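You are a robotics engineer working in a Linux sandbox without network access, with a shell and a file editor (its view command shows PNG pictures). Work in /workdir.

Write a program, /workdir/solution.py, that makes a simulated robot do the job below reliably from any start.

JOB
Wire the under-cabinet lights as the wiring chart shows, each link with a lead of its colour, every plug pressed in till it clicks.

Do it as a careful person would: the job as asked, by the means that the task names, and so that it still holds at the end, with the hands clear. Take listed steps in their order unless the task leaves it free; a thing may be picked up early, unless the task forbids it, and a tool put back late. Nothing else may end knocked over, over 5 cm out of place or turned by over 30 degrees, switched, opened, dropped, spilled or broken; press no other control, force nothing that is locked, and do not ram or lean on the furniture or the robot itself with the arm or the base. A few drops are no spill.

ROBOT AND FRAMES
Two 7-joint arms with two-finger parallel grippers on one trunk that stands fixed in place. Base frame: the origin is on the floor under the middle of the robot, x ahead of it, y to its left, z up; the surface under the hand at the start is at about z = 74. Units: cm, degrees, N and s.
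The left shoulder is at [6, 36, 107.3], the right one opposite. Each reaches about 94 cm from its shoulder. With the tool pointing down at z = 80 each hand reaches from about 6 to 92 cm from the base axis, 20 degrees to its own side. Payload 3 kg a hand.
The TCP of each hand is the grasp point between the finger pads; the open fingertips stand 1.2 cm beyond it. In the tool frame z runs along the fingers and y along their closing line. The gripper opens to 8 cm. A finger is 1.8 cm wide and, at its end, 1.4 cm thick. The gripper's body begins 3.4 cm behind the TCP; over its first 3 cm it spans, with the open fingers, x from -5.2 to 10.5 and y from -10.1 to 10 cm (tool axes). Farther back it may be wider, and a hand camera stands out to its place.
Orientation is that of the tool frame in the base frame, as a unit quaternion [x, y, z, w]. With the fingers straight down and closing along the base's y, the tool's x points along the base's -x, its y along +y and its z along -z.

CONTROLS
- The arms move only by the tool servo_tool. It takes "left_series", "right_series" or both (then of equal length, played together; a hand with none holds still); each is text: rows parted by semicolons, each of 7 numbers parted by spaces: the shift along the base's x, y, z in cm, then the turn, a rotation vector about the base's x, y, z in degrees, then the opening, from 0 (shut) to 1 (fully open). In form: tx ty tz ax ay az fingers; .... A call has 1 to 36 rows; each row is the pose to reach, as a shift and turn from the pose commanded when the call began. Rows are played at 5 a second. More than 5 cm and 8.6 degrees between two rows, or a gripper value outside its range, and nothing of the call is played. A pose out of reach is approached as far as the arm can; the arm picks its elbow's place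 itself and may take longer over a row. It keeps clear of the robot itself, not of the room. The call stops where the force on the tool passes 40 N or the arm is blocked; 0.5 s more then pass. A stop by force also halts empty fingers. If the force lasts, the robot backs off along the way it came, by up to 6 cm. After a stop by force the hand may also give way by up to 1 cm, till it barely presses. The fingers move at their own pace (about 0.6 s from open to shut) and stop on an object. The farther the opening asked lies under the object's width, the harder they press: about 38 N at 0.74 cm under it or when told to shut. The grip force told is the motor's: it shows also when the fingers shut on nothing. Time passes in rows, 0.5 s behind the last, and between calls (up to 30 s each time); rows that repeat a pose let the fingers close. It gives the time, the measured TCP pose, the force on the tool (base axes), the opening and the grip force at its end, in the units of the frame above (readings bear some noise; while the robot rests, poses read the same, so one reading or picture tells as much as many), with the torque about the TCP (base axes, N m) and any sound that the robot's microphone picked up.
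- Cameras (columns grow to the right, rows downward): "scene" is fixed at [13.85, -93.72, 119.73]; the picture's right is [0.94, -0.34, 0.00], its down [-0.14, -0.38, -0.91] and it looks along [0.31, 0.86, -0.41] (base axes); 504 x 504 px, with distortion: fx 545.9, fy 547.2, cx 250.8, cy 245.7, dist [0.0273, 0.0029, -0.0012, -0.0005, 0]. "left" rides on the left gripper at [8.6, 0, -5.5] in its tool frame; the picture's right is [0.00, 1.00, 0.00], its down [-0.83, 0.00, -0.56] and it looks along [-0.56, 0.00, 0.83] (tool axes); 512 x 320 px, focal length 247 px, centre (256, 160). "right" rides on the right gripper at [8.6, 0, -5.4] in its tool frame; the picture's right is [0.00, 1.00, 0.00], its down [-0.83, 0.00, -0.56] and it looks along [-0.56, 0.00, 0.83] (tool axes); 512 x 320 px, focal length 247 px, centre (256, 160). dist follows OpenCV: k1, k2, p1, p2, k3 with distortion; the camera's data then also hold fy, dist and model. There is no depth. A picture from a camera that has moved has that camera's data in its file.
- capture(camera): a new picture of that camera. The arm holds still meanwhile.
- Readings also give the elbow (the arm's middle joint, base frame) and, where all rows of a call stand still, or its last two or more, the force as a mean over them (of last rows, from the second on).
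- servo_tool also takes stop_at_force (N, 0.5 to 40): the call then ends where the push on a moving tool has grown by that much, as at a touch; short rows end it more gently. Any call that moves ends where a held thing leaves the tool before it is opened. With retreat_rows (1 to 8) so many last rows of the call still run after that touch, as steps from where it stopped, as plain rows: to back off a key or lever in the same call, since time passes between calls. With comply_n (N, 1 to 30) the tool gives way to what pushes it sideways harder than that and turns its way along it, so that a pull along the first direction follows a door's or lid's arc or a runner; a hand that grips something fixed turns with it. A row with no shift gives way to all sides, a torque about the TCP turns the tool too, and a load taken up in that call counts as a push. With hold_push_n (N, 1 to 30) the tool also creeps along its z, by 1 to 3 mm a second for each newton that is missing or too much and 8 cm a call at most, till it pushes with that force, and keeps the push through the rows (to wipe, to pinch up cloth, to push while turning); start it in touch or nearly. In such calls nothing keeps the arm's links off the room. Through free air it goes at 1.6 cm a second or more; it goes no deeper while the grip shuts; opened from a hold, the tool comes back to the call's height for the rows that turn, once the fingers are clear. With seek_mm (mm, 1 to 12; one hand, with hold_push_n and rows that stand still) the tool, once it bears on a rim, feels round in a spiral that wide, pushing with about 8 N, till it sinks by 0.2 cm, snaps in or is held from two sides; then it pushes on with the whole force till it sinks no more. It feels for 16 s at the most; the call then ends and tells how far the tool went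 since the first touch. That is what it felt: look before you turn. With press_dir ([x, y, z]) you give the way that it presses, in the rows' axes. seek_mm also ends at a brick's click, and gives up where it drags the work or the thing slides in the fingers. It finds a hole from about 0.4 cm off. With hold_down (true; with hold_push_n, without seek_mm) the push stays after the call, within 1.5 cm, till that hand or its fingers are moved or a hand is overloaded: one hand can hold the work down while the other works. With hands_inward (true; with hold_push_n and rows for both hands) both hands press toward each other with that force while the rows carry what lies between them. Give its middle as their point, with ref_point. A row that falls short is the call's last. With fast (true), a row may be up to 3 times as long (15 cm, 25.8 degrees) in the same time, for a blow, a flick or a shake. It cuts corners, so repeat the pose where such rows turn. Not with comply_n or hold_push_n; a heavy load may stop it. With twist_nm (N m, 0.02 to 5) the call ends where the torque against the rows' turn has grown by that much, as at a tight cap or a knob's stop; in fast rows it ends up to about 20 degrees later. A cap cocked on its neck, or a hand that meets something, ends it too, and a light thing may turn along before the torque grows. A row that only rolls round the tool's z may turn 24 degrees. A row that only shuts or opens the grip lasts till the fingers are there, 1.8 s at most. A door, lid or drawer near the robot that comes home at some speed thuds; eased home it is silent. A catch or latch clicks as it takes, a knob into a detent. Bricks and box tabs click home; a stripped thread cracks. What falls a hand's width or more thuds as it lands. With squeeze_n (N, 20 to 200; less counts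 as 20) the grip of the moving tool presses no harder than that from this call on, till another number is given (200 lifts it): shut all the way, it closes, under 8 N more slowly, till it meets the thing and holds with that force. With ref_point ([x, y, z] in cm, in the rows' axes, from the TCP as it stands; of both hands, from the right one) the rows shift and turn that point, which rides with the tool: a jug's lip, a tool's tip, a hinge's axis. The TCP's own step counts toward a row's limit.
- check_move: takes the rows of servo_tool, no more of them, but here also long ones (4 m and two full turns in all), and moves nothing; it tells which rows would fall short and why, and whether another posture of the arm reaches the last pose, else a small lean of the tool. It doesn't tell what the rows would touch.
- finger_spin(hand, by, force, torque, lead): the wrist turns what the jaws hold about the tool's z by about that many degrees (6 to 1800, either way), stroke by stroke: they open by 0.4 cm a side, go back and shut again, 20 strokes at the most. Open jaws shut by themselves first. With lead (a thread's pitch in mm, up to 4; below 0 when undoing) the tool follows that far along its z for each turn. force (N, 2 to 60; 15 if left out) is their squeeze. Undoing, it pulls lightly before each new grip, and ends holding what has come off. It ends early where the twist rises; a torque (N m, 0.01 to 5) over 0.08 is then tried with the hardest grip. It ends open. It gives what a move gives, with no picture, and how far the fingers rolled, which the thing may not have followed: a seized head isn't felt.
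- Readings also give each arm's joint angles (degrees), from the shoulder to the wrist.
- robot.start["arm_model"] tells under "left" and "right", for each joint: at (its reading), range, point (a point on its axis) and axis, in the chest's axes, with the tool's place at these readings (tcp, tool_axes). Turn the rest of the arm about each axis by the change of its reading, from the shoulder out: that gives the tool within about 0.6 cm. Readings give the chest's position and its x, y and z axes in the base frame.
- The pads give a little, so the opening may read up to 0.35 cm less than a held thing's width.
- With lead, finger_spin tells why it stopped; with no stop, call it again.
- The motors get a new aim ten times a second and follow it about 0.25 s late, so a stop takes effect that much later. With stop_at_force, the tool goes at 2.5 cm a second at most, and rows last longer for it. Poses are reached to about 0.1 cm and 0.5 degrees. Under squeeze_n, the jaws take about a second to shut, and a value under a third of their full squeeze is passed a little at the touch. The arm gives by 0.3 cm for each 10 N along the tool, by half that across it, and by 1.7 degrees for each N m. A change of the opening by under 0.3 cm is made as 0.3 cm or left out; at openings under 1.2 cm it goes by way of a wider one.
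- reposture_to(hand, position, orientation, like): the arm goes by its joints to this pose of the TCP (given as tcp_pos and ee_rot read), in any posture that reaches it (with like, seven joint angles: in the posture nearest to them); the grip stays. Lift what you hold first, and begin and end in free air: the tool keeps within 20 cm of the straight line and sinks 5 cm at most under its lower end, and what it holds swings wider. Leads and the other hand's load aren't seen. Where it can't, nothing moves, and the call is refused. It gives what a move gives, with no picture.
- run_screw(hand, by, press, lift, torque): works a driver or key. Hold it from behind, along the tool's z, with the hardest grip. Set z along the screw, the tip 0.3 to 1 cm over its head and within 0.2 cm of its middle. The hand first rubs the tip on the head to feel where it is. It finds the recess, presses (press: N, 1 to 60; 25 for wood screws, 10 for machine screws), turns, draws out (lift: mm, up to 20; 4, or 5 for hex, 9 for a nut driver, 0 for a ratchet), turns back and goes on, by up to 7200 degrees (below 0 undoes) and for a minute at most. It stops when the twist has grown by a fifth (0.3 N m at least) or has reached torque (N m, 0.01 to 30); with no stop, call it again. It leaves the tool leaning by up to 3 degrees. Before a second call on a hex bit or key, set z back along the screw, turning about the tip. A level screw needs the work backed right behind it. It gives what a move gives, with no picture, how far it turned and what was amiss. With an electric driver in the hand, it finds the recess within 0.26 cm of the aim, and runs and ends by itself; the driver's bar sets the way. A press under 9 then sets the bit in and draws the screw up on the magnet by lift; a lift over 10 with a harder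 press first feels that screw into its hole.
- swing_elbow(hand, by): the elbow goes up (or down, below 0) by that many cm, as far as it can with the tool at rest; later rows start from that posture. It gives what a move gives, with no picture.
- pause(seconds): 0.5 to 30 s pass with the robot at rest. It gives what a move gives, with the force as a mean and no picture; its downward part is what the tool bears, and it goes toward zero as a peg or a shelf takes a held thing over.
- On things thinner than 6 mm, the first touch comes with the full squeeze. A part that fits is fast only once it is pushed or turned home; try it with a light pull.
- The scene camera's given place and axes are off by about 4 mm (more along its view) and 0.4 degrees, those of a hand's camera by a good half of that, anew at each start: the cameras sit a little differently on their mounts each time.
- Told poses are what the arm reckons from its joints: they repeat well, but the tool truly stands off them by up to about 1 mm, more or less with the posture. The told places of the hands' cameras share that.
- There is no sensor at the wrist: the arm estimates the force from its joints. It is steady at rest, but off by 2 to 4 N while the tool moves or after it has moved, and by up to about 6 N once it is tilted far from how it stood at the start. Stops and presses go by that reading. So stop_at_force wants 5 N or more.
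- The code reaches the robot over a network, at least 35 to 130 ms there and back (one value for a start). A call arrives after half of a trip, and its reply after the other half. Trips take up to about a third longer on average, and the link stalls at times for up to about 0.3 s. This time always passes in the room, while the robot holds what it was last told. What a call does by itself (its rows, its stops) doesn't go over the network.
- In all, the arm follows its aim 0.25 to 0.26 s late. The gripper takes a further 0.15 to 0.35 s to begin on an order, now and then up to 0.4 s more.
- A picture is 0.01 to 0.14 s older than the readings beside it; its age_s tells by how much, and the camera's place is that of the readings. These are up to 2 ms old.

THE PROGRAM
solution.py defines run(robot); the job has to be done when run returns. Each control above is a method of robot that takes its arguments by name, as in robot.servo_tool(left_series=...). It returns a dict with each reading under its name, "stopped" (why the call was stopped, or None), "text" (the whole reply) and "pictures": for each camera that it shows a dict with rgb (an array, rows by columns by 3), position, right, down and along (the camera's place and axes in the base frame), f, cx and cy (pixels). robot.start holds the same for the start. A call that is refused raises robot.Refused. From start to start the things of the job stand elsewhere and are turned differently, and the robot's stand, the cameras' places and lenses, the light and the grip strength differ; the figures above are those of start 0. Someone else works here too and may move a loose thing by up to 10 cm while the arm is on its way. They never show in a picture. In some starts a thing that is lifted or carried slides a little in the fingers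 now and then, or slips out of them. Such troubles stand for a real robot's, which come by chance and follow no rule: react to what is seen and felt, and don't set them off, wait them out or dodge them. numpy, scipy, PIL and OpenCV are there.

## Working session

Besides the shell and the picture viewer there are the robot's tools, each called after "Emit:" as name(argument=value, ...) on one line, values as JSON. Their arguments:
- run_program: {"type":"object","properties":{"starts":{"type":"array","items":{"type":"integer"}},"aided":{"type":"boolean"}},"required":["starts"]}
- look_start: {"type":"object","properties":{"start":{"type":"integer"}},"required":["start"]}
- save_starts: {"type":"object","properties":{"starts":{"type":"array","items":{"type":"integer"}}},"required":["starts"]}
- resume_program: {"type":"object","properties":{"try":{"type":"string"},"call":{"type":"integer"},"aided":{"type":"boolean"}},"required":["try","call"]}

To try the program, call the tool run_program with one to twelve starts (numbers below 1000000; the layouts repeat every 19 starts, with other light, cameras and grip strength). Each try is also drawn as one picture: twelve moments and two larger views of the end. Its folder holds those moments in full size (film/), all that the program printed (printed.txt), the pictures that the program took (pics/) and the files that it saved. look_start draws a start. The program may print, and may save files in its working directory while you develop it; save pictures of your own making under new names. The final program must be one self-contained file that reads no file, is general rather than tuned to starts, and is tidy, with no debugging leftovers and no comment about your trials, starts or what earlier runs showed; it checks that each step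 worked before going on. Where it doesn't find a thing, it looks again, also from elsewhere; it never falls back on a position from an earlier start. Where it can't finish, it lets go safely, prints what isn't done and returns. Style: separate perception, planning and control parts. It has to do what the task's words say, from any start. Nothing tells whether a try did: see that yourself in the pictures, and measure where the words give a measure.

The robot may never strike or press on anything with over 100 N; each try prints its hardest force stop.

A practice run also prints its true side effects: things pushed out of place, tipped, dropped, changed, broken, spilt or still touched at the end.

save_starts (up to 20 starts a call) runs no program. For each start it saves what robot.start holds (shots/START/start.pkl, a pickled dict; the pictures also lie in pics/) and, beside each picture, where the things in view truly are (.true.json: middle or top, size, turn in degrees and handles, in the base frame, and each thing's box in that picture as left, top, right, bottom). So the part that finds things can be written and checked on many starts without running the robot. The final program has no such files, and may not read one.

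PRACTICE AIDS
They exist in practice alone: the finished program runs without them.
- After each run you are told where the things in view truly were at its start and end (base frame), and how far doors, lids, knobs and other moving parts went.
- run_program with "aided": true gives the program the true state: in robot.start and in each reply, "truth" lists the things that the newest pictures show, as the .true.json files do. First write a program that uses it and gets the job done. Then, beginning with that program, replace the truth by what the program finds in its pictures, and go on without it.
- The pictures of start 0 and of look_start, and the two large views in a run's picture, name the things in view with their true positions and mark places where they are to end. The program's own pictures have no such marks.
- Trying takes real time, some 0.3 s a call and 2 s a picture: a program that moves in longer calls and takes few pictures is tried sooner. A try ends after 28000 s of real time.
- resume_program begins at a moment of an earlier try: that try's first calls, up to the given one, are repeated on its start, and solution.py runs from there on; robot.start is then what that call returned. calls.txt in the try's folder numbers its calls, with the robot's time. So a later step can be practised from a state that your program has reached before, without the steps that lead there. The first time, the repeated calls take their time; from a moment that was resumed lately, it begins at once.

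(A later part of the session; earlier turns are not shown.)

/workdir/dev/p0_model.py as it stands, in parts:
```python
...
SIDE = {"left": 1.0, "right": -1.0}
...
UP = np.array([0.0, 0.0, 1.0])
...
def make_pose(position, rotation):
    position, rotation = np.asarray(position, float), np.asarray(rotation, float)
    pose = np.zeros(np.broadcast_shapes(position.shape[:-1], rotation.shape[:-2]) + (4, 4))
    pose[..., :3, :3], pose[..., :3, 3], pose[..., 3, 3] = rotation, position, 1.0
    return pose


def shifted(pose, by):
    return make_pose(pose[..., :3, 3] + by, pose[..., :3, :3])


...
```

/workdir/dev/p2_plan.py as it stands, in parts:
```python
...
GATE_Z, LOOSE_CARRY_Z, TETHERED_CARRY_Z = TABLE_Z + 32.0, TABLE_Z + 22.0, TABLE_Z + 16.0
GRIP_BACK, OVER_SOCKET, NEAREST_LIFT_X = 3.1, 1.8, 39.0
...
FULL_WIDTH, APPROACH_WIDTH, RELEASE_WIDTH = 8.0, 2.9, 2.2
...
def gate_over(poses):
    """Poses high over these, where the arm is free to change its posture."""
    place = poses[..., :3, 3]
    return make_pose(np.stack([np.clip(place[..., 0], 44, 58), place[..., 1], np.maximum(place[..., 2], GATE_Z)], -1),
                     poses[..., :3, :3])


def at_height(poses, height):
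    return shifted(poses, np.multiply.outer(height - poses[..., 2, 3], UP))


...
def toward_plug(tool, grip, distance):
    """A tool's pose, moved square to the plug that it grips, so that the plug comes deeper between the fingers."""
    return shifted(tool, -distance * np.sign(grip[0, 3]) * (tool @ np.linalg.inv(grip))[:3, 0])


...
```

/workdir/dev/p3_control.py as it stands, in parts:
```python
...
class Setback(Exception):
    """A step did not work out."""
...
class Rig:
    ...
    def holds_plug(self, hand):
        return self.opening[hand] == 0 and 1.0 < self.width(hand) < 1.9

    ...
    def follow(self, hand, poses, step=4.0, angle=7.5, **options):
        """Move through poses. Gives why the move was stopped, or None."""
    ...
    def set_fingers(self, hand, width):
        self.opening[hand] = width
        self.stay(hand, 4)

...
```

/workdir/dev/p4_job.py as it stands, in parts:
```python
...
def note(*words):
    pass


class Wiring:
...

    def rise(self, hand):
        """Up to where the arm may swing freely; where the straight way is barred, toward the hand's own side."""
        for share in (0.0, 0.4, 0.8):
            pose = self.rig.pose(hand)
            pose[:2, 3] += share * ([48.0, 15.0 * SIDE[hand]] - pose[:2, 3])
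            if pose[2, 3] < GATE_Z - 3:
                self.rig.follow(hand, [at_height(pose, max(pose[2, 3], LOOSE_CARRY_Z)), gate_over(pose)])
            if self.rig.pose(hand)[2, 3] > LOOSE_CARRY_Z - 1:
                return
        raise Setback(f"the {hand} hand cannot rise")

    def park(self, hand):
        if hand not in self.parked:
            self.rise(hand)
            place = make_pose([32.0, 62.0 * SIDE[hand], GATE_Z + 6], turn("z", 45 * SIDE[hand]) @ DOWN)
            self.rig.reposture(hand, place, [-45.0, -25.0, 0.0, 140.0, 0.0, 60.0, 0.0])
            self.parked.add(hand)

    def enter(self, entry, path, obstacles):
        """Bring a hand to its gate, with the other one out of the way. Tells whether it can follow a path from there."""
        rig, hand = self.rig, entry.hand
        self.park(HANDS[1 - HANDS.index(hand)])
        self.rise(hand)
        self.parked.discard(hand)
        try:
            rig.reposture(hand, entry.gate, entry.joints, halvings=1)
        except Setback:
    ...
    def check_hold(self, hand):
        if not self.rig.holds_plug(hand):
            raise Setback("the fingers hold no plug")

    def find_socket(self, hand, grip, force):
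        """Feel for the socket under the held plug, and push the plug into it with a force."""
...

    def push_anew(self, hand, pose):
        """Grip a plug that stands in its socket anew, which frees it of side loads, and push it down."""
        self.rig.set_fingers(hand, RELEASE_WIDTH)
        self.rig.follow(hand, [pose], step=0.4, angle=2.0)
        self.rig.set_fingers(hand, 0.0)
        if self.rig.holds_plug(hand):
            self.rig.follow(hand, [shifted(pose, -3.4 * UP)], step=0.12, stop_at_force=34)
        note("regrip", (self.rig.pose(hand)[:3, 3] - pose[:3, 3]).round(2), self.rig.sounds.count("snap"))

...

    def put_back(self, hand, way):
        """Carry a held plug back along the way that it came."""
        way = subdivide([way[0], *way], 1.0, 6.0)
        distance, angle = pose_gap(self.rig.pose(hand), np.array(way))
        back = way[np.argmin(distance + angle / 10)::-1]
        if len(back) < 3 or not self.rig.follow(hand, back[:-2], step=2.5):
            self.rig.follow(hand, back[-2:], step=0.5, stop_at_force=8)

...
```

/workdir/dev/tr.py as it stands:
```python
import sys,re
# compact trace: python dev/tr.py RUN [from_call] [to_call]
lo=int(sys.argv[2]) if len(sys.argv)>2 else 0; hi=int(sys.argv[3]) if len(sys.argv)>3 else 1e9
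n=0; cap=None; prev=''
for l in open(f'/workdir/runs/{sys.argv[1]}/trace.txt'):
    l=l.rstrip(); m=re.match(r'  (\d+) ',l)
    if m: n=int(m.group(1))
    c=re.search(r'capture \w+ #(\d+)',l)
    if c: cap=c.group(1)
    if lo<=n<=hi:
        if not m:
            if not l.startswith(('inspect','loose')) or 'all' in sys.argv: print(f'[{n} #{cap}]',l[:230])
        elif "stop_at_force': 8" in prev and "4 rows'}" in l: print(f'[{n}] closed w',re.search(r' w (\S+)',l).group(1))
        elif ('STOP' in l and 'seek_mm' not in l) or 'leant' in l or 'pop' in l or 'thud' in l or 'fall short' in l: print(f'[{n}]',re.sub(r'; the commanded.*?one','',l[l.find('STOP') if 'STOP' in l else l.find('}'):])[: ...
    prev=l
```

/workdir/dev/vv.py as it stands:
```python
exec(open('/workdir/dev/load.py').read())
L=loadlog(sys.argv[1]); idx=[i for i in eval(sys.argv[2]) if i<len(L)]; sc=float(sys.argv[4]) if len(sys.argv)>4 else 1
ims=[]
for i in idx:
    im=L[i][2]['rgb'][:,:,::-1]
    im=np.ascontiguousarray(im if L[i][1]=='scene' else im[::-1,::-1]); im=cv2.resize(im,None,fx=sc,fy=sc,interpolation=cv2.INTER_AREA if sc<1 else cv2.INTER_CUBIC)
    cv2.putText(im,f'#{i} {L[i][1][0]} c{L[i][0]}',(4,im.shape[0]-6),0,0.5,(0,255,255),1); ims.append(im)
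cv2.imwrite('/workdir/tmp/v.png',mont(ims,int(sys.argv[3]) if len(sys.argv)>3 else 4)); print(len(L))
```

```bash
cd /workdir && ls runs | tail -22 && python dev/tr.py 034_start120 | cut -c1-250
```

```text
029_start104
030_start104
031_start114
031_start119
031_start121
031_start123
031_start124
031_start125
031_start126
031_start127
031_start128
031_start129
031_start130
031_start131
032_start104
033_start104
034_start114
034_start115
034_start116
034_start117
034_start118
034_start120
[29 #10] board [50.04 10.93 74.01 -0.1 ] 25 26 {'left': array([-0.01, -0.1 , -0.08,  0.04,  0.09, -0.04]), 'right': array([-0.08, -0.13,  0.  , -0.06,  0.09,  0.05])}
[29 #10] ===== ('white', 'hub 2', 'range IN') 0
[33] } right hand would fall short: row 9, 10, 12 (row 9: joint 7 at its end (1 is at the shoulder); short by 0.3 cm and 40.0 degrees; another posture of the arm reaches the l
[35 #10] transfer right 2.54 slant -58 offset -0.93 droll 0 grasp z [ 0.53  0.03 -0.85] end z [ 0.55 -0.65 -0.53] 67 goal y [-0.77 -0.64  0.  ]
[37 #11] hover [-0.04 -0.11  0.  ] [ 0.   -0.06  0.  ] 0.94 0.94 1.0
[37 #11] truth white barrel plug [47.6, 5.0, 74.6] yaw -90.0 tilt 90 | err [-0.24  0.1   0.06] mine az 0 tilt 90
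[38 #11]     near [47.6, 5.0, 74.6] yaw -90.0 tilt 90 in tool [ 0.6  -0.15  4.3 ]
[39 #11]     near [47.6, 9.5, 74.6] yaw -90.0 tilt 90 in tool [-0.28  4.47  1.34]
[39 #11]     near [47.6, 5.0, 74.6] yaw -90.0 tilt 90 in tool [-0.29 -0.03  1.33]
[40 #11]     near [47.6, 9.5, 74.6] yaw -90.0 tilt 90 in tool [-0.28  4.47  1.35]
[40 #11]     near [47.6, 5.0, 74.7] yaw -90.0 tilt 90 in tool [-0.34 -0.03  1.25]
[41 #11]     near [47.6, 5.0, 76.7] yaw -90.0 tilt 90 in tool [-0.35 -0.02  1.26]
[42 #11]     near [47.9, 8.4, 86.6] yaw 40.0 tilt 0 in tool [-0.3   0.01  1.28]
[43 #11]     near [53.9, 8.4, 82.3] yaw 39.0 tilt 0 in tool [-0.29  0.    1.31]
[44 #12]     near [53.9, 8.4, 82.3] yaw 39.0 tilt 0 in tool [-0.29  0.    1.31]
[45 #12]     near [53.9, 8.4, 79.8] yaw 39.0 tilt 2 in tool [-0.31  0.    1.36]
[45 #12] seek 0.0 [-0.03  0.06 -2.48] turned 1.6 w 1.23 True True
[46 #12]     near [53.9, 8.4, 79.8] yaw 39.0 tilt 1 in tool [-0.31  0.    1.36]
[47 #12]     near [53.9, 8.4, 79.8] yaw 39.0 tilt 1 in tool [-0.44 -0.01  1.26]
[48 #12]     near [53.9, 8.4, 79.8] yaw 39.0 tilt 1 in tool [-0.41 -0.01  1.22]
[49] STOP stopped in row 14 (right hand): the force on the tool changed by as much as was asked; the commanded pose now lies on the row's line, as far along as the tool got
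[49 #12]     near [53.9, 8.4, 79.8] yaw 40.0 tilt 0 in tool [-0.15  0.03  1.02]
[49 #12] regrip [ 0.03  0.   -0.37] 1
[50 #12]     near [53.9, 8.4, 79.8] yaw 40.0 tilt 0 in tool [-0.32  0.05  1.12]
[52 #12] ===== ('white', 'hub 2', 'range IN') 0
[62 #16] free [([-2.5, -7.6, 1.6], [-0.58, 0.52, -0.63], 52, 0.99), ([-5.2, 9.3, 0.7], [0.99, -0.12, 0.02], -4, 0.97), ([-4.7, 13.8, 0.7], [0.99, -0.14, 0.04], 75, 0.97), ([2.0, -2.6, 10.5], [-0.77, 0.06, 0.64], -3, 0.65)]
[62 #16] truth white barrel plug [47.6, 3.3, 75.6] yaw 75.0 tilt 51 | err [-0.03 -0.04  0.03] mine az 139 tilt 51
[65 #16] transfer right 0.81 slant 50 offset 0.93 droll 90 grasp z [ 0.16  0.26 -0.95] end z [ 0.77  0.   -0.64] 124 goal y [-1.  0.  0.]
[66 #16] REST
[67 #17] hover [0.   0.   0.02] [-0. -0. -0.] 0.99 0.99 1.0
[67 #17] truth white barrel plug [47.6, 3.3, 75.6] yaw 75.0 tilt 51 | err [-0.03 -0.03  0.05] mine az 139 tilt 51
[68 #17]     near [47.6, 3.3, 75.6] yaw 75.0 tilt 51 in tool [-1.07  0.09  4.04]
[69 #17]     near [47.6, 3.3, 75.6] yaw 75.0 tilt 51 in tool [-0.09  0.06  1.22]
[70 #17]     near [47.5, 3.2, 75.6] yaw 62.0 tilt 51 in tool [-0.05 -0.08  1.17]
[71 #17]     near [47.5, 3.2, 77.6] yaw 62.0 tilt 51 in tool [-0.04 -0.06  1.22]
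[72 #17]     near [54.0, 12.6, 82.6] yaw 88.0 tilt 0 in tool [-0.08 -0.05  1.2 ]
[73 #18]     near [54.0, 12.6, 82.6] yaw 88.0 tilt 0 in tool [-0.08 -0.05  1.2 ]
[74 #18]     near [53.9, 12.6, 79.9] yaw 88.0 tilt 1 in tool [-0.05 -0.04  1.25]
[74 #18]     near [53.9, 8.4, 79.8] yaw 40.0 tilt 1 in tool [ 0.04 -4.24  1.28]
[74 #18] seek 0.0 [-0.13 -0.02 -2.66] turned 1.0 w 1.23 True True
[75 #18]     near [53.9, 12.6, 79.9] yaw 88.0 tilt 1 in tool [-0.05 -0.04  1.25]
[75 #18]     near [53.9, 8.4, 79.8] yaw 40.0 tilt 1 in tool [ 0.04 -4.24  1.28]
[87 #22] free [([-5.2, 9.3, 0.7], [0.99, -0.12, 0.02], -3, 0.97), ([-4.7, 13.8, 0.7], [0.98, -0.18, 0.08], -18, 0.96), ([3.8, 1.7, 5.9], [-0.0, 0.0, -1.0], -1, 0.93), ([9.6, -13.6, 9.5], [-0.92, -0.29, 0.26], 6, 0.63), ([0.9, 0.6, 11.4], [
[87 #22] truth white barrel plug [53.9, 12.6, 79.9] yaw 88.0 tilt 1 | err [-0.11  0.01  0.13] mine az 179 tilt 0
[90 #22] transfer right 1.74 slant 34 offset 0.93 droll 180 grasp z [ 0.54 -0.14 -0.83] end z [ 0.55 -0.1  -0.83] 49 goal y [-0.17 -0.98  0.  ]
[92 #23] hover [0.   0.01 0.04] [-0.  0.  0.] 0.87 0.71 1.0
[92 #23] truth white barrel plug [53.9, 12.6, 79.9] yaw 88.0 tilt 1 | err [-0.1   0.03  0.17] mine az 168 tilt 0
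[93 #23]     near [53.9, 12.6, 79.9] yaw 88.0 tilt 1 in tool [-1.78 -0.01  4.02]
[94 #23]     near [53.9, 12.6, 79.9] yaw 88.0 tilt 1 in tool [-0.32  0.08  1.29]
[94 #23]     near [53.9, 8.4, 79.8] yaw 40.0 tilt 1 in tool [-1.14 -3.99  1.96]
[95 #23]     near [53.9, 12.5, 79.9] yaw 73.0 tilt 1 in tool [-0.33 -0.05  1.31]
[95 #23]     near [53.9, 8.4, 79.8] yaw 40.0 tilt 1 in tool [-1.13 -4.01  1.97]
[96] } t=190/257 [52.97, 12.78, 82.78] w 1.25 F [-1.9, 0.7, 1.1] q [-74, -67, 120, 105, 41, 29, 50]  heard: pop
[96 #23]     near [54.0, 12.5, 81.9] yaw 73.0 tilt 2 in tool [-0.4  -0.01  1.32]
[97 #23]     near [62.0, 4.0, 81.9] yaw 78.0 tilt 2 in tool [-0.42  0.03  1.3 ]
[98 #24]     near [62.0, 3.9, 81.8] yaw 78.0 tilt 2 in tool [-0.38 -0.07  1.39]
[99 #24]     near [61.9, 4.0, 79.5] yaw 79.0 tilt 1 in tool [-0.39 -0.07  1.29]
[99 #24] seek 0.0 [-0.07  0.13 -2.43] turned 2.4 w 1.23 True True
[100 #24]     near [62.0, 4.0, 79.5] yaw 80.0 tilt 3 in tool [-0.47 -0.05  1.35]
[101 #24]     near [62.0, 4.0, 79.5] yaw 80.0 tilt 3 in tool [-0.49 -0.04  1.02]
[102 #24]     near [62.0, 4.0, 79.5] yaw 79.0 tilt 3 in tool [-0.38 -0.01  0.96]
[103] STOP stopped in row 18 (right hand): the force on the tool changed by as much as was asked; the commanded pose now lies on the row's line, as far along as the tool got
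[103 #24]     near [62.1, 3.9, 79.5] yaw 80.0 tilt 6 in tool [-0.65 -0.07  0.75]
[103 #24] regrip [ 0.09  0.02 -0.6 ] 3
[104 #24]     near [62.0, 4.0, 79.5] yaw 80.0 tilt 3 in tool [-0.57 -0.03  0.69]
[105 #24]     near [53.9, 8.4, 79.8] yaw 40.0 tilt 1 in tool [3.61 2.93 0.53]
[124 #30] ===== ('white', 'hub 1', 'sink IN') 0
[128] } right hand would fall short: row 10, 11, 12 (row 10: joint 7 at its end (1 is at the shoulder); short by 0.0 cm and 10.0 degrees; another posture of the arm reaches the
[130] } right hand would fall short: row 9, 10, 11, 12 (row 9: joint 7 at its end (1 is at the shoulder); short by 0.1 cm and 40.0 degrees; another posture of the arm reaches t
[132 #30] transfer right 2.56 slant -58 offset -0.93 droll 0 grasp z [ 0.53 -0.04 -0.85] end z [ 0.55 -0.65 -0.53] 57 goal y [-0.77 -0.64  0.  ]
[134 #31] hover [-0.06 -0.    0.  ] [-0.01 -0.05  0.  ] 0.86 0.86 1.0
[134 #31] truth white barrel plug [44.9, 20.3, 74.6] yaw -97.0 tilt 90 | err [-0.15  0.03  0.06] mine az -7 tilt 90
[135 #31]     near [44.9, 20.3, 74.6] yaw -97.0 tilt 90 in tool [ 0.6  -0.05  4.19]
[136 #31]     near [45.4, 24.7, 74.6] yaw -97.0 tilt 90 in tool [-0.2   4.37  1.3 ]
[136 #31]     near [44.9, 20.3, 74.6] yaw -97.0 tilt 90 in tool [-0.25 -0.05  1.34]
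[137 #31]     near [45.4, 24.7, 74.6] yaw -97.0 tilt 90 in tool [-0.23  4.42  1.26]
[137 #31]     near [44.9, 20.3, 74.7] yaw -97.0 tilt 90 in tool [-0.32 -0.    1.21]
[138 #31]     near [44.9, 20.3, 76.7] yaw -97.0 tilt 90 in tool [-0.23 -0.03  1.21]
[139 #31]     near [47.7, 13.0, 95.1] yaw 37.0 tilt 7 in tool [-0.32 -0.02  1.21]
[140 #31]     near [53.9, 12.6, 82.4] yaw 40.0 tilt 0 in tool [-0.27 -0.01  1.21]
[141 #32]     near [53.9, 12.6, 82.4] yaw 40.0 tilt 0 in tool [-0.27 -0.01  1.21]
[142 #32]     near [53.9, 12.6, 79.8] yaw 39.0 tilt 1 in tool [-0.28  0.02  1.27]
[142 #32] seek 0.0 [-0.02  0.08 -2.6 ] turned 2.1 w 1.23 True True
[143 #32]     near [53.9, 12.6, 79.8] yaw 39.0 tilt 1 in tool [-0.28  0.02  1.27]
[144 #32]     near [53.9, 12.6, 79.8] yaw 39.0 tilt 1 in tool [-0.48 -0.02  1.13]
[144 #32]     near [53.9, 8.4, 79.8] yaw 40.0 tilt 1 in tool [1.21 2.69 3.86]
[145 #32]     near [53.9, 12.6, 79.8] yaw 40.0 tilt 1 in tool [-0.49 -0.    1.13]
[145 #32]     near [53.9, 8.4, 79.8] yaw 40.0 tilt 1 in tool [1.2  2.7  3.85]
[146] STOP stopped in row 14 (right hand): the force on the tool changed by as much as was asked; the commanded pose now lies on the row's line, as far along as the tool got
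[146 #32]     near [53.9, 12.6, 79.8] yaw 40.0 tilt 1 in tool [-0.32  0.05  1.01]
[146 #32]     near [53.9, 8.4, 79.8] yaw 40.0 tilt 1 in tool [1.38 2.75 3.74]
[146 #32] regrip [ 0.08  0.   -0.27] 4
[147 #32]     near [53.9, 12.6, 79.8] yaw 40.0 tilt 1 in tool [-0.41  0.01  1.07]
[147 #32]     near [53.9, 8.4, 79.8] yaw 40.0 tilt 1 in tool [1.29 2.71 3.8 ]
[149 #32] ===== ('white', 'hub 1', 'sink IN') 0
[159 #36] free [([-2.7, -3.6, 1.6], [-0.61, 0.49, -0.63], 51, 0.99), ([-0.3, 4.9, 9.4], [0.21, 0.05, -0.98], -35, 0.56), ([3.3, 1.7, 7.4], [-0.57, -0.07, 0.82], -15, 0.54)]
[159 #36] truth white barrel plug [47.4, 7.3, 75.6] yaw 77.0 tilt 51 | err [-0.03  0.02  0.09] mine az 141 tilt 51
[162 #36] transfer right 0.76 slant 50 offset 0.93 droll 90 grasp z [ 0.15  0.28 -0.95] end z [ 0.77  0.   -0.64] 126 goal y [-1.  0.  0.]
[163 #36] REST
[164 #37] hover [-0.    0.01  0.02] [ 0. -0. -0.] 0.99 0.99 1.0
[164 #37] truth white barrel plug [47.4, 7.3, 75.6] yaw 77.0 tilt 51 | err [-0.03  0.03  0.11] mine az 141 tilt 51
[165 #37]     near [47.4, 7.3, 75.6] yaw 77.0 tilt 51 in tool [-1.13 -0.13  4.04]
[166 #37]     near [47.4, 7.3, 75.6] yaw 77.0 tilt 51 in tool [-0.13 -0.08  1.29]
[167 #37]     near [47.4, 7.3, 75.6] yaw 67.0 tilt 52 in tool [-0.13 -0.08  1.29]
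[168 #37]     near [47.5, 7.4, 77.6] yaw 67.0 tilt 52 in tool [-0.14  0.01  1.35]
[169 #37]     near [54.1, 16.7, 82.6] yaw 90.0 tilt 1 in tool [-0.17 -0.04  1.32]
[170 #38]     near [54.1, 16.7, 82.5] yaw 90.0 tilt 1 in tool [-0.09 -0.04  1.39]
[171 #38]     near [54.1, 16.8, 80.4] yaw 90.0 tilt 5 in tool [-0.14 -0.04  1.33]
[171 #38]     near [53.9, 12.6, 79.8] yaw 40.0 tilt 1 in tool [ 0.48 -4.24  1.56]
[171 #38] seek 0.0 [ 0.01  0.09 -2.17] turned 0.7 w 1.22 True False
[172 #38]     near [54.1, 16.8, 80.4] yaw 90.0 tilt 5 in tool [-0.13 -0.05  1.34]
[172 #38]     near [53.9, 12.6, 79.8] yaw 40.0 tilt 1 in tool [ 0.49 -4.24  1.56]
[184 #42] free [([4.0, 5.9, 6.3], [-0.11, -0.02, -0.99], 10, 0.94), ([-0.4, 4.8, 9.8], [0.21, 0.07, -0.97], -30, 0.65)]
[184 #42] truth white barrel plug [54.1, 16.8, 80.4] yaw 90.0 tilt 5 | err [-0.07  0.02  0.02] mine az -171 tilt 6
[187 #42] transfer right 1.53 slant 34 offset 0.93 droll 180 grasp z [ 0.44 -0.17 -0.88] end z [ 0.55 -0.1  -0.83] 42 goal y [-0.17 -0.98  0.  ]
[189 #43] hover [0.   0.01 0.02] [ 0.  0. -0.] 0.85 0.67 1.0
[189 #43] truth white barrel plug [54.1, 16.8, 80.4] yaw 90.0 tilt 5 | err [-0.07  0.03  0.04] mine az -172 tilt 6
[190 #43]     near [54.1, 16.8, 80.4] yaw 90.0 tilt 5 in tool [-1.84 -0.03  3.83]
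[191 #43]     near [54.1, 16.8, 80.4] yaw 90.0 tilt 5 in tool [-0.48  0.04  1.16]
[191 #43]     near [53.9, 12.6, 79.8] yaw 40.0 tilt 1 in tool [-0.98 -4.01  2.33]
[192 #43]     near [54.2, 16.8, 80.4] yaw 73.0 tilt 6 in tool [-0.58  0.06  1.22]
[192 #43]     near [53.9, 12.6, 79.8] yaw 40.0 tilt 1 in tool [-1.   -4.02  2.34]
[193 #43]     near [54.2, 16.7, 82.4] yaw 73.0 tilt 6 in tool [-0.51 -0.05  1.2 ]
[194 #43]     near [62.1, 17.9, 82.0] yaw 80.0 tilt 2 in tool [-0.53  0.04  1.27]
[195 #44]     near [62.1, 17.8, 82.0] yaw 80.0 tilt 1 in tool [-0.54 -0.06  1.28]
[196 #44]     near [61.9, 18.0, 79.2] yaw 80.0 tilt 0 in tool [-0.5   0.    1.25]
[196 #44] seek 0.0 [-0.17  0.13 -2.83] turned 1.7 w 1.23 True True
[197 #44]     near [61.9, 18.0, 79.2] yaw 80.0 tilt 0 in tool [-0.48  0.    1.27]
[198 #44]     near [61.9, 18.0, 79.2] yaw 80.0 tilt 0 in tool [-0.05  0.06  1.35]
[199 #44]     near [61.9, 18.0, 79.2] yaw 80.0 tilt 1 in tool [-0.05  0.05  1.37]
[200] STOP stopped in row 17 (right hand): the force on the tool changed by as much as was asked; the commanded pose now lies on the row's line, as far along as the tool got
[200 #44]     near [61.9, 18.0, 79.2] yaw 80.0 tilt 0 in tool [-0.06 -0.01  1.31]
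[200 #44] regrip [ 0.02  0.11 -0.11] 5
[201 #44]     near [61.9, 18.0, 79.2] yaw 80.0 tilt 0 in tool [-0.05  0.11  1.26]
[203 #44] ===== ('white', 'hub 3', 'nook IN') 0
[206 #44] transfer left 2.87 slant -58 offset -0.93 droll 180 grasp z [ 0.45  0.29 -0.85] end z [ 0.42  0.73 -0.53] 35 goal y [-0.87  0.5   0.  ]
[208 #45] hover [ 0.09 -0.09  0.  ] [-0.01  0.01  0.  ] 0.92 0.92 1.0
[208 #45] truth white barrel plug [39.9, -22.0, 74.6] yaw -57.0 tilt 90 | err [ 0.04 -0.11  0.06] mine az 33 tilt 90
[209 #45]     near [39.9, -22.0, 74.6] yaw -57.0 tilt 90 in tool [0.68 0.1  4.11]
[210 #45]     near [39.9, -22.0, 74.6] yaw -57.0 tilt 90 in tool [-0.08  0.15  1.19]
[210 #45]     near [42.4, -25.7, 74.6] yaw -57.0 tilt 90 in tool [-0.14 -4.32  1.21]
[211 #45]     near [40.0, -22.1, 74.7] yaw -57.0 tilt 90 in tool [-0.16  0.02  1.13]
[211 #45]     near [42.4, -25.7, 74.6] yaw -57.0 tilt 90 in tool [-0.13 -4.31  1.22]
[212 #45]     near [39.9, -22.1, 76.7] yaw -57.0 tilt 90 in tool [-0.07  0.05  1.14]
[213 #45]     near [47.1, 2.0, 95.3] yaw 158.0 tilt 12 in tool [-0.1  -0.07  1.14]
[214 #45]     near [53.9, 4.2, 82.5] yaw 151.0 tilt 0 in tool [-0.13 -0.    1.11]
[215 #46]     near [53.9, 4.2, 82.5] yaw 151.0 tilt 0 in tool [-0.13 -0.    1.11]
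[216 #46]     near [53.9, 4.2, 79.8] yaw 151.0 tilt 1 in tool [-0.12 -0.07  1.21]
[216 #46] seek 0.0 [ 0.01 -0.13 -2.68] turned 1.7 w 1.23 True True
[217 #46]     near [53.9, 4.2, 79.8] yaw 151.0 tilt 1 in tool [-0.12 -0.06  1.22]
[218 #46]     near [53.9, 8.4, 79.8] yaw 40.0 tilt 1 in tool [ 1.53 -2.11  4.25]
[218 #46]     near [53.9, 4.2, 79.8] yaw 151.0 tilt 1 in tool [-0.4  -0.01  1.17]
[219 #46]     near [53.9, 8.4, 79.8] yaw 40.0 tilt 1 in tool [ 1.42 -2.12  4.16]
[219 #46]     near [53.9, 4.2, 79.8] yaw 151.0 tilt 1 in tool [-0.51 -0.03  1.08]
[220] STOP stopped in row 19 (left hand): the force on the tool changed by as much as was asked; the commanded pose now lies on the row's line, as far along as the tool got
[220 #46]     near [53.9, 8.4, 79.8] yaw 40.0 tilt 1 in tool [ 2.31 -2.11  3.72]
[220 #46]     near [53.9, 4.2, 79.8] yaw 151.0 tilt 0 in tool [ 0.36 -0.05  0.62]
[220 #46] regrip [ 0.05 -0.02 -0.97] 6
[221 #46]     near [53.9, 8.4, 79.8] yaw 40.0 tilt 1 in tool [ 2.31 -2.1   3.74]
[221 #46]     near [53.9, 4.2, 79.8] yaw 151.0 tilt 0 in tool [ 0.37 -0.04  0.64]
```

```bash
cd /workdir && python dev/tr.py 034_start116 | cut -c1-250 | tail -50; cat tmp/t45.py tmp/t49.py tmp/t52.py tmp/t53.py
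```

```text
[155 #32]     near [63.9, -6.6, 79.9] yaw -19.0 tilt 2 in tool [0.12 4.15 1.42]
[167 #36] free [([3.7, -6.7, 6.2], [-0.07, 0.02, 1.0], -75, 0.79)]
[179 #40] free [([1.7, 4.8, 10.6], [0.0, 0.05, -1.0], -37, 0.79), ([3.7, -6.8, 6.4], [0.07, -0.02, -1.0], -106, 0.78)]
[179 #40] RESEAT [-0.77 -0.64  0.  ]
[183 #40] transfer left 1.11 slant 50 offset 0.93 droll 180 grasp z [ 0.49 -0.59 -0.64] end z [ 0.38 -0.66 -0.64] 62 goal y [-0.87 -0.5   0.  ]
[185 #40]     near [63.9, -2.4, 79.8] yaw 39.0 tilt 2 in tool [-1.02 -0.03  4.02]
[186 #40]     near [63.9, -2.4, 79.8] yaw 39.0 tilt 2 in tool [-0.21 -0.11  1.28]
[187 #40]     near [63.9, -2.4, 79.8] yaw 39.0 tilt 1 in tool [-0.19 -0.04  1.24]
[188] } t=391/520 [63.3, -1.62, 82.52] w 1.24 F [-1.9, -0.6, -1.1] q [-97, -56, 127, 110, 136, 41, -111]  heard: pop
[188 #40]     near [64.0, -2.4, 81.9] yaw 39.0 tilt 1 in tool [-0.19  0.03  1.2 ]
[189 #40]     near [64.0, -2.4, 82.6] yaw 29.0 tilt 1 in tool [-0.2  -0.03  1.26]
[190 #41]     near [64.0, -2.4, 82.7] yaw 29.0 tilt 1 in tool [-0.28 -0.03  1.19]
[191 #41]     near [63.9, -2.4, 79.8] yaw 29.0 tilt 1 in tool [-0.18  0.01  1.28]
[191 #41] seek 0.0 [-0.14  0.01 -2.82] turned 2.5 w 1.23 True True
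[192 #41]     near [63.9, -2.4, 79.8] yaw 29.0 tilt 1 in tool [-0.2  -0.1   1.25]
[193 #41]     near [63.9, -2.4, 79.8] yaw 29.0 tilt 1 in tool [ 0.2  -0.14  1.33]
[194 #41]     near [63.9, -2.4, 79.8] yaw 29.0 tilt 1 in tool [ 0.19 -0.05  1.37]
[195] STOP stopped in row 14 (left hand): the force on the tool changed by as much as was asked; the commanded pose now lies on the row's line, as far along as the tool got
[195 #41]     near [63.9, -2.4, 79.8] yaw 30.0 tilt 1 in tool [ 0.22 -0.03  1.3 ]
[195 #41] regrip [-0.07 -0.08 -0.06] 4
[196 #41]     near [63.9, -2.4, 79.8] yaw 30.0 tilt 1 in tool [0.06 0.05 1.32]
[216 #47] ===== ('white', 'hub 1', 'sink IN') 1
[227 #51] free [([3.7, 1.5, 6.5], [-0.08, -0.03, 1.0], -56, 0.77), ([3.7, -6.9, 6.1], [-0.08, 0.04, 1.0], 30, 0.71)]
[238 #55] free [([3.7, -6.8, 6.3], [0.06, -0.02, -1.0], -106, 0.8), ([18.5, -12.6, 10.7], [-0.12, -0.97, -0.2], -76, 0.57), ([1.7, 5.2, 10.6], [0.01, 0.08, -1.0], -37, 0.56)]
[238 #55] truth white barrel plug [63.7, -10.8, 80.3] yaw 89.0 tilt 4 | err [0.03 0.09 0.16] mine az -17 tilt 4
[241 #55] transfer right 2.31 slant 34 offset 0.93 droll 0 grasp z [ 0.06  0.54 -0.84] end z [ 0.19  0.53 -0.83] 62 goal y [-0.94  0.34  0.  ]
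[243 #56] hover [ 0.09 -0.06 -0.5 ] [0.01 0.02 0.  ] 0.7 -0.08 0.44
[243 #56] truth white barrel plug [63.7, -10.8, 80.3] yaw 89.0 tilt 4 | err [ 0.12  0.02 -0.34] mine az 2 tilt 4
[244 #56]     near [63.7, -10.8, 80.3] yaw 89.0 tilt 4 in tool [-1.96  0.18  3.37]
[245 #56]     near [63.7, -10.8, 80.3] yaw 89.0 tilt 4 in tool [-0.58  0.1   0.78]
[246 #56]     near [63.8, -10.8, 80.4] yaw 91.0 tilt 3 in tool [-0.63 -0.06  0.73]
[247 #56]     near [63.8, -10.7, 82.3] yaw 90.0 tilt 4 in tool [-0.62 -0.09  0.89]
[248 #56]     near [72.0, 3.0, 82.5] yaw 71.0 tilt 1 in tool [-0.68 -0.06  0.78]
[249 #57]     near [72.0, 3.0, 82.5] yaw 71.0 tilt 1 in tool [-0.68 -0.06  0.78]
[250 #57]     near [71.8, 2.9, 79.3] yaw 72.0 tilt 3 in tool [-0.69 -0.05  0.78]
[250 #57] seek 0.0 [-0.19 -0.12 -3.25] turned 2.8 w 1.23 True True
[251 #57]     near [71.8, 2.9, 79.3] yaw 72.0 tilt 3 in tool [-0.68 -0.05  0.78]
[252 #57]     near [71.8, 2.9, 79.3] yaw 72.0 tilt 3 in tool [-0.02  0.13  1.21]
[253 #57]     near [71.9, 2.9, 79.3] yaw 71.0 tilt 2 in tool [-0.02 -0.03  1.22]
[254] STOP stopped in row 17 (right hand): the force on the tool changed by as much as was asked; the commanded pose now lies on the row's line, as far along as the tool got
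[254 #57]     near [71.9, 3.0, 79.2] yaw 71.0 tilt 1 in tool [-0.   -0.01  1.27]
[254 #57] regrip [-0.01  0.11 -0.11] 5
[255 #57]     near [71.9, 3.0, 79.2] yaw 71.0 tilt 1 in tool [ 0.   -0.02  1.27]
[257] STOP stopped in row 5 (right hand): the force on the tool passed its limit at 49 N (the readings are from after the stop)
[258] STOP stopped in row 3 (right hand): the force on the tool passed its limit at 49 N (the readings are from after the stop)
[259] STOP stopped in row 3 (right hand): the force on the tool passed its limit at 58 N (the readings are from after the stop)
[259 #57] SETBACK the right hand cannot rise
[261] STOP stopped in row 3 (right hand): the force on the tool passed its limit at 60 N (the readings are from after the stop)
[262] STOP stopped in row 2 (right hand): the force on the tool passed its limit at 56 N (the readings are from after the stop)
[263] STOP stopped in row 2 (right hand): the force on the tool passed its limit at 62 N (the readings are from after the stop)
import glob,re,sys,collections
order=['hub 2','range IN','hub 1','sink IN','hub 3','nook IN','dimmer OUT','hub IN','driver OUT','dimmer IN','corner IN','range OUT']
exec(open('dev/p0_model.py').read())
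print('      ',' '.join('%-10s'%o for o in order))
for f in sorted(sum((glob.glob(f'runs/{p}_*/trace.txt') for p in sys.argv[1:]),[])):
    R=collections.defaultdict(str); b=None
    for l in open(f):
        if l.startswith('board ['): b=Board(*map(float,re.search(r'board \[(.*?)\]',l)[1].split()))
        if 'seek_mm' in l:
            p=np.array(eval(re.search(r't=\S+ (\[.*?\])',l)[1])); s=min(SOCKETS,key=lambda s:np.linalg.norm((b.socket(s)-p)[:2]))
            R[s]+='.' if 'heard: snap' in l else 'X' if 'sank' in l else 'o'
        if l.startswith('regrip'): R[s]+='r' if l.strip().endswith('True') else 'F'
    print(f[5:8],f[14:16],' '.join('%-10s'%R[o][:10] for o in order))
import glob,re,sys,collections
exec(open('dev/p0_model.py').read())
H=collections.defaultdict(list)
for f in sorted(sum((glob.glob(f'runs/{p}_*/trace.txt') for p in sys.argv[1:]),[])):
    lines=open(f).read().split('\n'); b=None
    for i,l in enumerate(lines):
        if l.startswith('board ['): b=Board(*map(float,re.search(r'board \[(.*?)\]',l)[1].split()))
        if 'heard: snap' in l:
            kind='seek' if 'seek_mm' in l else 'push'
            p=np.array(eval(re.search(r't=\S+ (\[.*?\])',l)[1])); s=min(SOCKETS,key=lambda s:np.linalg.norm((b.socket(s)-p)[:2]))
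            zs=[]
            for m in lines[i+1:i+8]:
                q=re.search(r'near (\[.*?\]) yaw \S+ tilt (\S+)',m)
                if q and np.linalg.norm((np.array(eval(q[1]))-b.socket(s))[:2])<1: zs.append((eval(q[1])[2]-74-SOCKETS[s][2],q[2]))
            if zs:
                H[kind].append(round(zs[-1][0],1))
                if zs[-1][0]>1.55: print(f[5:17],l[:5],kind,s,[(round(z,1),t) for z,t in zs], re.search(r'first touch: (\[.*?\])',l)[1] if 'first touch' in l else '')
for k,v in H.items(): print(k,sorted(collections.Counter(v).items()))
import glob,re,sys,collections
exec(open('dev/p0_model.py').read())
for f in sorted(sum((glob.glob(f'runs/{p}_*/trace.txt') for p in sys.argv[1:]),[])):
    lines=open(f).read().split('\n'); b=None; z0=None
    def P(l): return np.array(eval(re.search(r't=\S+ (\[.*?\])',l)[1]))
    def depth(i,s):
        for m in lines[i+1:i+4]:
            q=re.search(r'near (\[.*?\]) yaw \S+ tilt (\S+)',m)
            if q and np.linalg.norm((np.array(eval(q[1]))-b.socket(s))[:2])<1: return round(eval(q[1])[2]-74-SOCKETS[s][2],1),int(q[2])
    for i,l in enumerate(lines):
        if l.startswith('board ['): b=Board(*map(float,re.search(r'board \[(.*?)\]',l)[1].split()))
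        if l.startswith('transfer'): sl=re.search(r'slant (\S+) offset (\S+)',l).groups()
        if "stop_at_force': 34" in l:
            p=P(l); s=min(SOCKETS,key=lambda s:np.linalg.norm((b.socket(s)-p)[:2]))
            print(f[5:17],s.ljust(10),sl,'gain %.2f'%(P(prev)[2]-p[2]),'row',(re.search(r'in row (\d+)',l) or [0,0])[1],depth(pi,s),'->',depth(i,s),'SNAP' if 'heard: snap' in l else '')
        if re.match(r'  \d+ servo',l): prev=l; pi=i
import glob,re,sys,collections
import numpy as np
R=[]
for f in sorted(sum((glob.glob(f'runs/{p}_*/trace.txt') for p in sys.argv[1:]),[])):
    steps=open(f).read().split('=====')[1:]
    for s in steps:
        link=eval(re.match(r' (\(.*?\))',s)[1]); m=re.search(r'\ntransfer (\w+) (\S+) slant (\S+) offset (\S+) droll (\S+)',s)
        if not m or 'RESEAT' in s or 'LAY OUT' in s: continue
        teth='\nfree' in s[:m.start()]
        t=re.search(r'\ntruth .*?tilt (\d+) \|',s); mine=re.search(r'mine az (\S+) tilt (\d+)',s)
        sb=re.search(r'SETBACK (.*)',s)
        out=sb[1][:28] if sb else 'regrip%d'%s.count('\nregrip') if '\nregrip' in s else 'ok'
        R.append((teth,link[2] in('range IN','sink IN') and teth,int(m[3]),abs(float(m[4])),float(m[2]),out,f[5:17],link[2],mine and mine.groups(),m[5]))
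D=collections.defaultdict(collections.Counter)
for r in R: D[r[:4]][r[5]]+=1
for k in sorted(D): print(k,dict(D[k]))
print()
for r in R:
    if r[0] and (r[2]<0 or r[4]>5 or not r[5].startswith(('ok','regrip'))): print(r[1:])
```

```bash
cd /workdir && python dev/vv.py 034_start120 "[22,23,24,25,26,27,28,29,30]" 3 1.0 && ls runs/034_start120 runs/034_start120/film | head -40
```

```text
47
runs/034_start120:
calls.txt
film
film.png
log.pkl
pics
printed.txt
solution.py
trace.txt

runs/034_start120/film:
00_0s.png
01_23s.png
02_47s.png
03_78s.png
04_105s.png
05_133s.png
06_179s.png
07_217s.png
08_277s.png
09_344s.png
10_414s.png
11_486s.png
```

View /workdir/tmp/v.png

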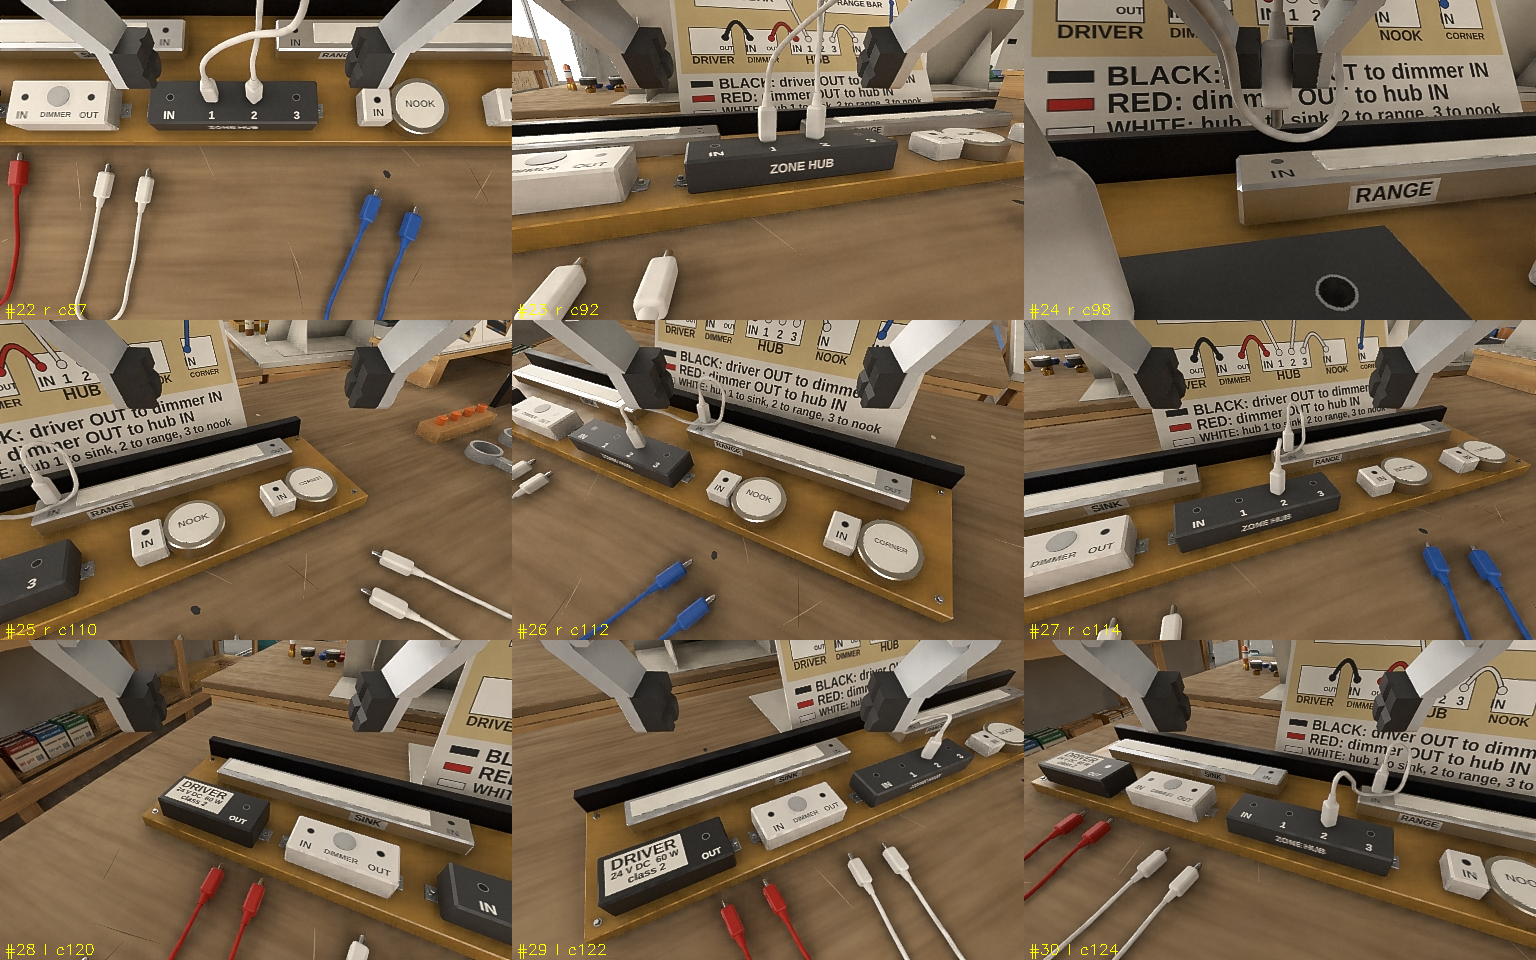

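```bash
cd /workdir && cp -r dev/p4_job.py tmp/p4_before_035.py && python - <<'EOF'
import re
p='dev/p4_job.py'; s=open(p).read()
old=s[s.index('    def rise(self, hand):'):s.index('    def park(self, hand):')]
new='''    def rise(self, hand):
        """Up to where the arm may swing freely; where the straight way is out of reach, toward the hand's own side."""
        self.unhook(hand)
        for share in (0.0, 0.4, 0.8):
            pose = self.rig.pose(hand)
            pose[:2, 3] += share * ([48.0, 15.0 * SIDE[hand]] - pose[:2, 3])
            if pose[2, 3] < GATE_Z - 3:
                self.rig.follow(hand, [at_height(pose, max(pose[2, 3], LOOSE_CARRY_Z)), gate_over(pose)])
            if self.rig.pose(hand)[2, 3] > LOOSE_CARRY_Z - 1:
                return
        raise Setback(f"the {hand} hand cannot rise")

    def unhook(self, hand):
        """Gently up from among the cords. A hand that catches on one goes down again and slips out another way."""
        start = self.rig.pose(hand)
        if start[2, 3] > LOOSE_CARRY_Z - 1:
            return
        for aside in ((0, 0, 0), (-9, 0, 0), (-3, 7, 0), (-3, -7, 0), (9, 0, 0)):
            pose = start @ make_pose(aside, np.eye(3))
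            pose = at_height(pose, max(pose[2, 3], start[2, 3]))
            if "force" not in (self.rig.follow(hand, [pose, at_height(pose, GATE_Z - 5)], step=1.5, stop_at_force=12) or ""):
                return
            note("HOOKED", aside)
            self.rig.follow(hand, [at_height(self.rig.pose(hand), start[2, 3]), start], step=1.5, stop_at_force=12)

'''
s=s.replace(old,new)
old=s[s.index('    def push_anew(self'):s.index('    def put_back(self')]
new='''    def push_anew(self, hand, pose, travel, force):
        """Grip a plug that stands in its socket anew, which frees it of side loads, and push it down."""
        self.rig.set_fingers(hand, RELEASE_WIDTH)
        self.rig.follow(hand, [pose], step=0.4, angle=2.0)
        self.rig.set_fingers(hand, 0.0)
        if self.rig.holds_plug(hand):
            self.rig.follow(hand, [shifted(pose, -travel * UP)], step=0.12, stop_at_force=force)
        note("regrip", (self.rig.pose(hand)[:3, 3] - pose[:3, 3]).round(2), self.rig.sounds.count("snap"))

    def press_home(self, hand, grip):
        """Press the held plug in till it clicks, and then once more, since the click comes just short of home."""
        rig, over, snaps = self.rig, self.rig.pose(hand), self.rig.sounds.count("snap")
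        self.find_socket(hand, grip, 25)
        for deeper in (0.15, 0.35, 0.0):
            if rig.sounds.count("snap") == snaps:
                self.check_hold(hand)
                self.push_anew(hand, shifted(toward_plug(over, grip, deeper), -(OVER_SOCKET + 0.25) * UP), 2.6, 34)
        if rig.sounds.count("snap") == snaps:
            raise Setback("the plug does not go home")
        self.push_anew(hand, shifted(toward_plug(over, grip, 0.15), -(OVER_SOCKET + 0.7) * UP), 1.2, 22)

'''
s=s.replace(old,new)
open(p,'w').write(s)
EOF
grep -n "def credit" -A12 dev/p1_percept.py; grep -n "def hangs_on" -A16 dev/p1_percept.py; sed -n '/^  25[3-9] /p' runs/034_start116/trace.txt | cut -c1-330; cat tmp/e30.py; grep -n "^ *25[0-9]" runs/034_start116/calls.txt | cut -c1-120
```

```text
392:def credit(plug):
393-    """How far a plug that was found is to be believed; high in the air it is more likely a bend of a cord."""
394-    return plug.score - 0.02 * (plug.centre[2] - TABLE_Z)
395-
396-
397-def hangs_on(views, board, plug, seated):
398-    """Whether a plug belongs to a seated one: its cord rises toward that one, or is seen to run there."""
399-    top = seated.at(RELIEF_END)
400-    return (plug.axis[2] < -0.2 and np.linalg.norm(plug.at(RELIEF_END + 8) - top) < 15
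401-            or plug.score > 0.8 and np.linalg.norm(trace_cord(views, board, plug) - top, axis=1).min() < 5.5)
402-
403-
404-def oddness(one, other):
397:def hangs_on(views, board, plug, seated):
398-    """Whether a plug belongs to a seated one: its cord rises toward that one, or is seen to run there."""
399-    top = seated.at(RELIEF_END)
400-    return (plug.axis[2] < -0.2 and np.linalg.norm(plug.at(RELIEF_END + 8) - top) < 15
401-            or plug.score > 0.8 and np.linalg.norm(trace_cord(views, board, plug) - top, axis=1).min() < 5.5)
402-
403-
404-def oddness(one, other):
405-    """How unlike the two ends of a lead at rest, side by side and parallel, two plugs are."""
406-    return (abs(one.gap(other) - PLUG_SPACING) + abs((other.centre - one.centre) @ one.axis)
407-            + 4 * np.linalg.norm(other.axis - one.axis))
408-
409-
410-def pair_up(plugs):
411-    """The pairs of plugs that look like the two ends of one lead."""
412-    pairs = [pair for pair in itertools.combinations(plugs, 2) if pair[0].colour == pair[1].colour]
413-    leads = []
  253 servo_tool {'right_series': '4 rows'} t=520/704 [71.63, 2.25, 80.3] w 1.24 F [-0.2, 0.9, 0.7] q [35, 51, -6, 87, 64, 28, -93] 
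  254 servo_tool {'right_series': '28 rows', 'stop_at_force': 34} t=524/710 [71.64, 2.33, 80.25] w 1.23 F [-3.2, 0.1, 2.8] q [34, 52, -6, 87, 64, 28, -93] STOP stopped in row 17 (right hand): the force on the tool changed by as much as was asked; the commanded pose now lies on the row's line, as far along as the tool got
  255 servo_tool {'right_series': '4 rows'} t=526/712 [71.63, 2.33, 80.25] w 2.23 F [1.0, -0.5, 0.6] q [34, 52, -6, 87, 64, 28, -93] 
  256 servo_tool {'right_series': '5 rows', 'stop_at_force': 12} t=529/718 [69.86, -2.74, 82.89] w 2.23 F [1.6, 0.4, -0.9] q [31, 43, -5, 98, 66, 27, -99] 
  257 servo_tool {'right_series': '8 rows'} t=531/724 [69.58, -1.77, 91.49] w 2.23 F [0.6, 1.4, -6.2] q [32, 33, -7, 102, 64, 32, -95] STOP stopped in row 5 (right hand): the force on the tool passed its limit at 49 N (the readings are from after the stop); the commanded pose is now the measured one
  258 servo_tool {'right_series': '6 rows'} t=532/727 [66.78, -2.73, 91.2] w 2.23 F [4.6, 1.8, -6.7] q [29, 29, -3, 108, 73, 31, -106] STOP stopped in row 3 (right hand): the force on the tool passed its limit at 49 N (the readings are from after the stop); the commanded pose is now the measured one
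  259 servo_tool {'right_series': '8 rows'} t=534/731 [64.66, -3.41, 90.7] w 2.23 F [6.7, 2.7, -6.6] q [26, 27, -1, 112, 79, 33, -115] STOP stopped in row 3 (right hand): the force on the tool passed its limit at 58 N (the readings are from after the stop); the commanded pose is now the measured one
def _run(robot):
    w=carry_on(robot,RUN,SEATED,STEPS); w.failures['white']=FAIL; w.work()
250:250 515.1 s servo_tool
251:251 516.8 s servo_tool
252:252 518.0 s servo_tool
253:253 519.8 s servo_tool
254:254 523.7 s servo_tool
255:255 525.7 s servo_tool
256:256 528.7 s servo_tool
257:257 530.9 s servo_tool
258:258 532.4 s servo_tool
259:259 534.1 s servo_tool
```

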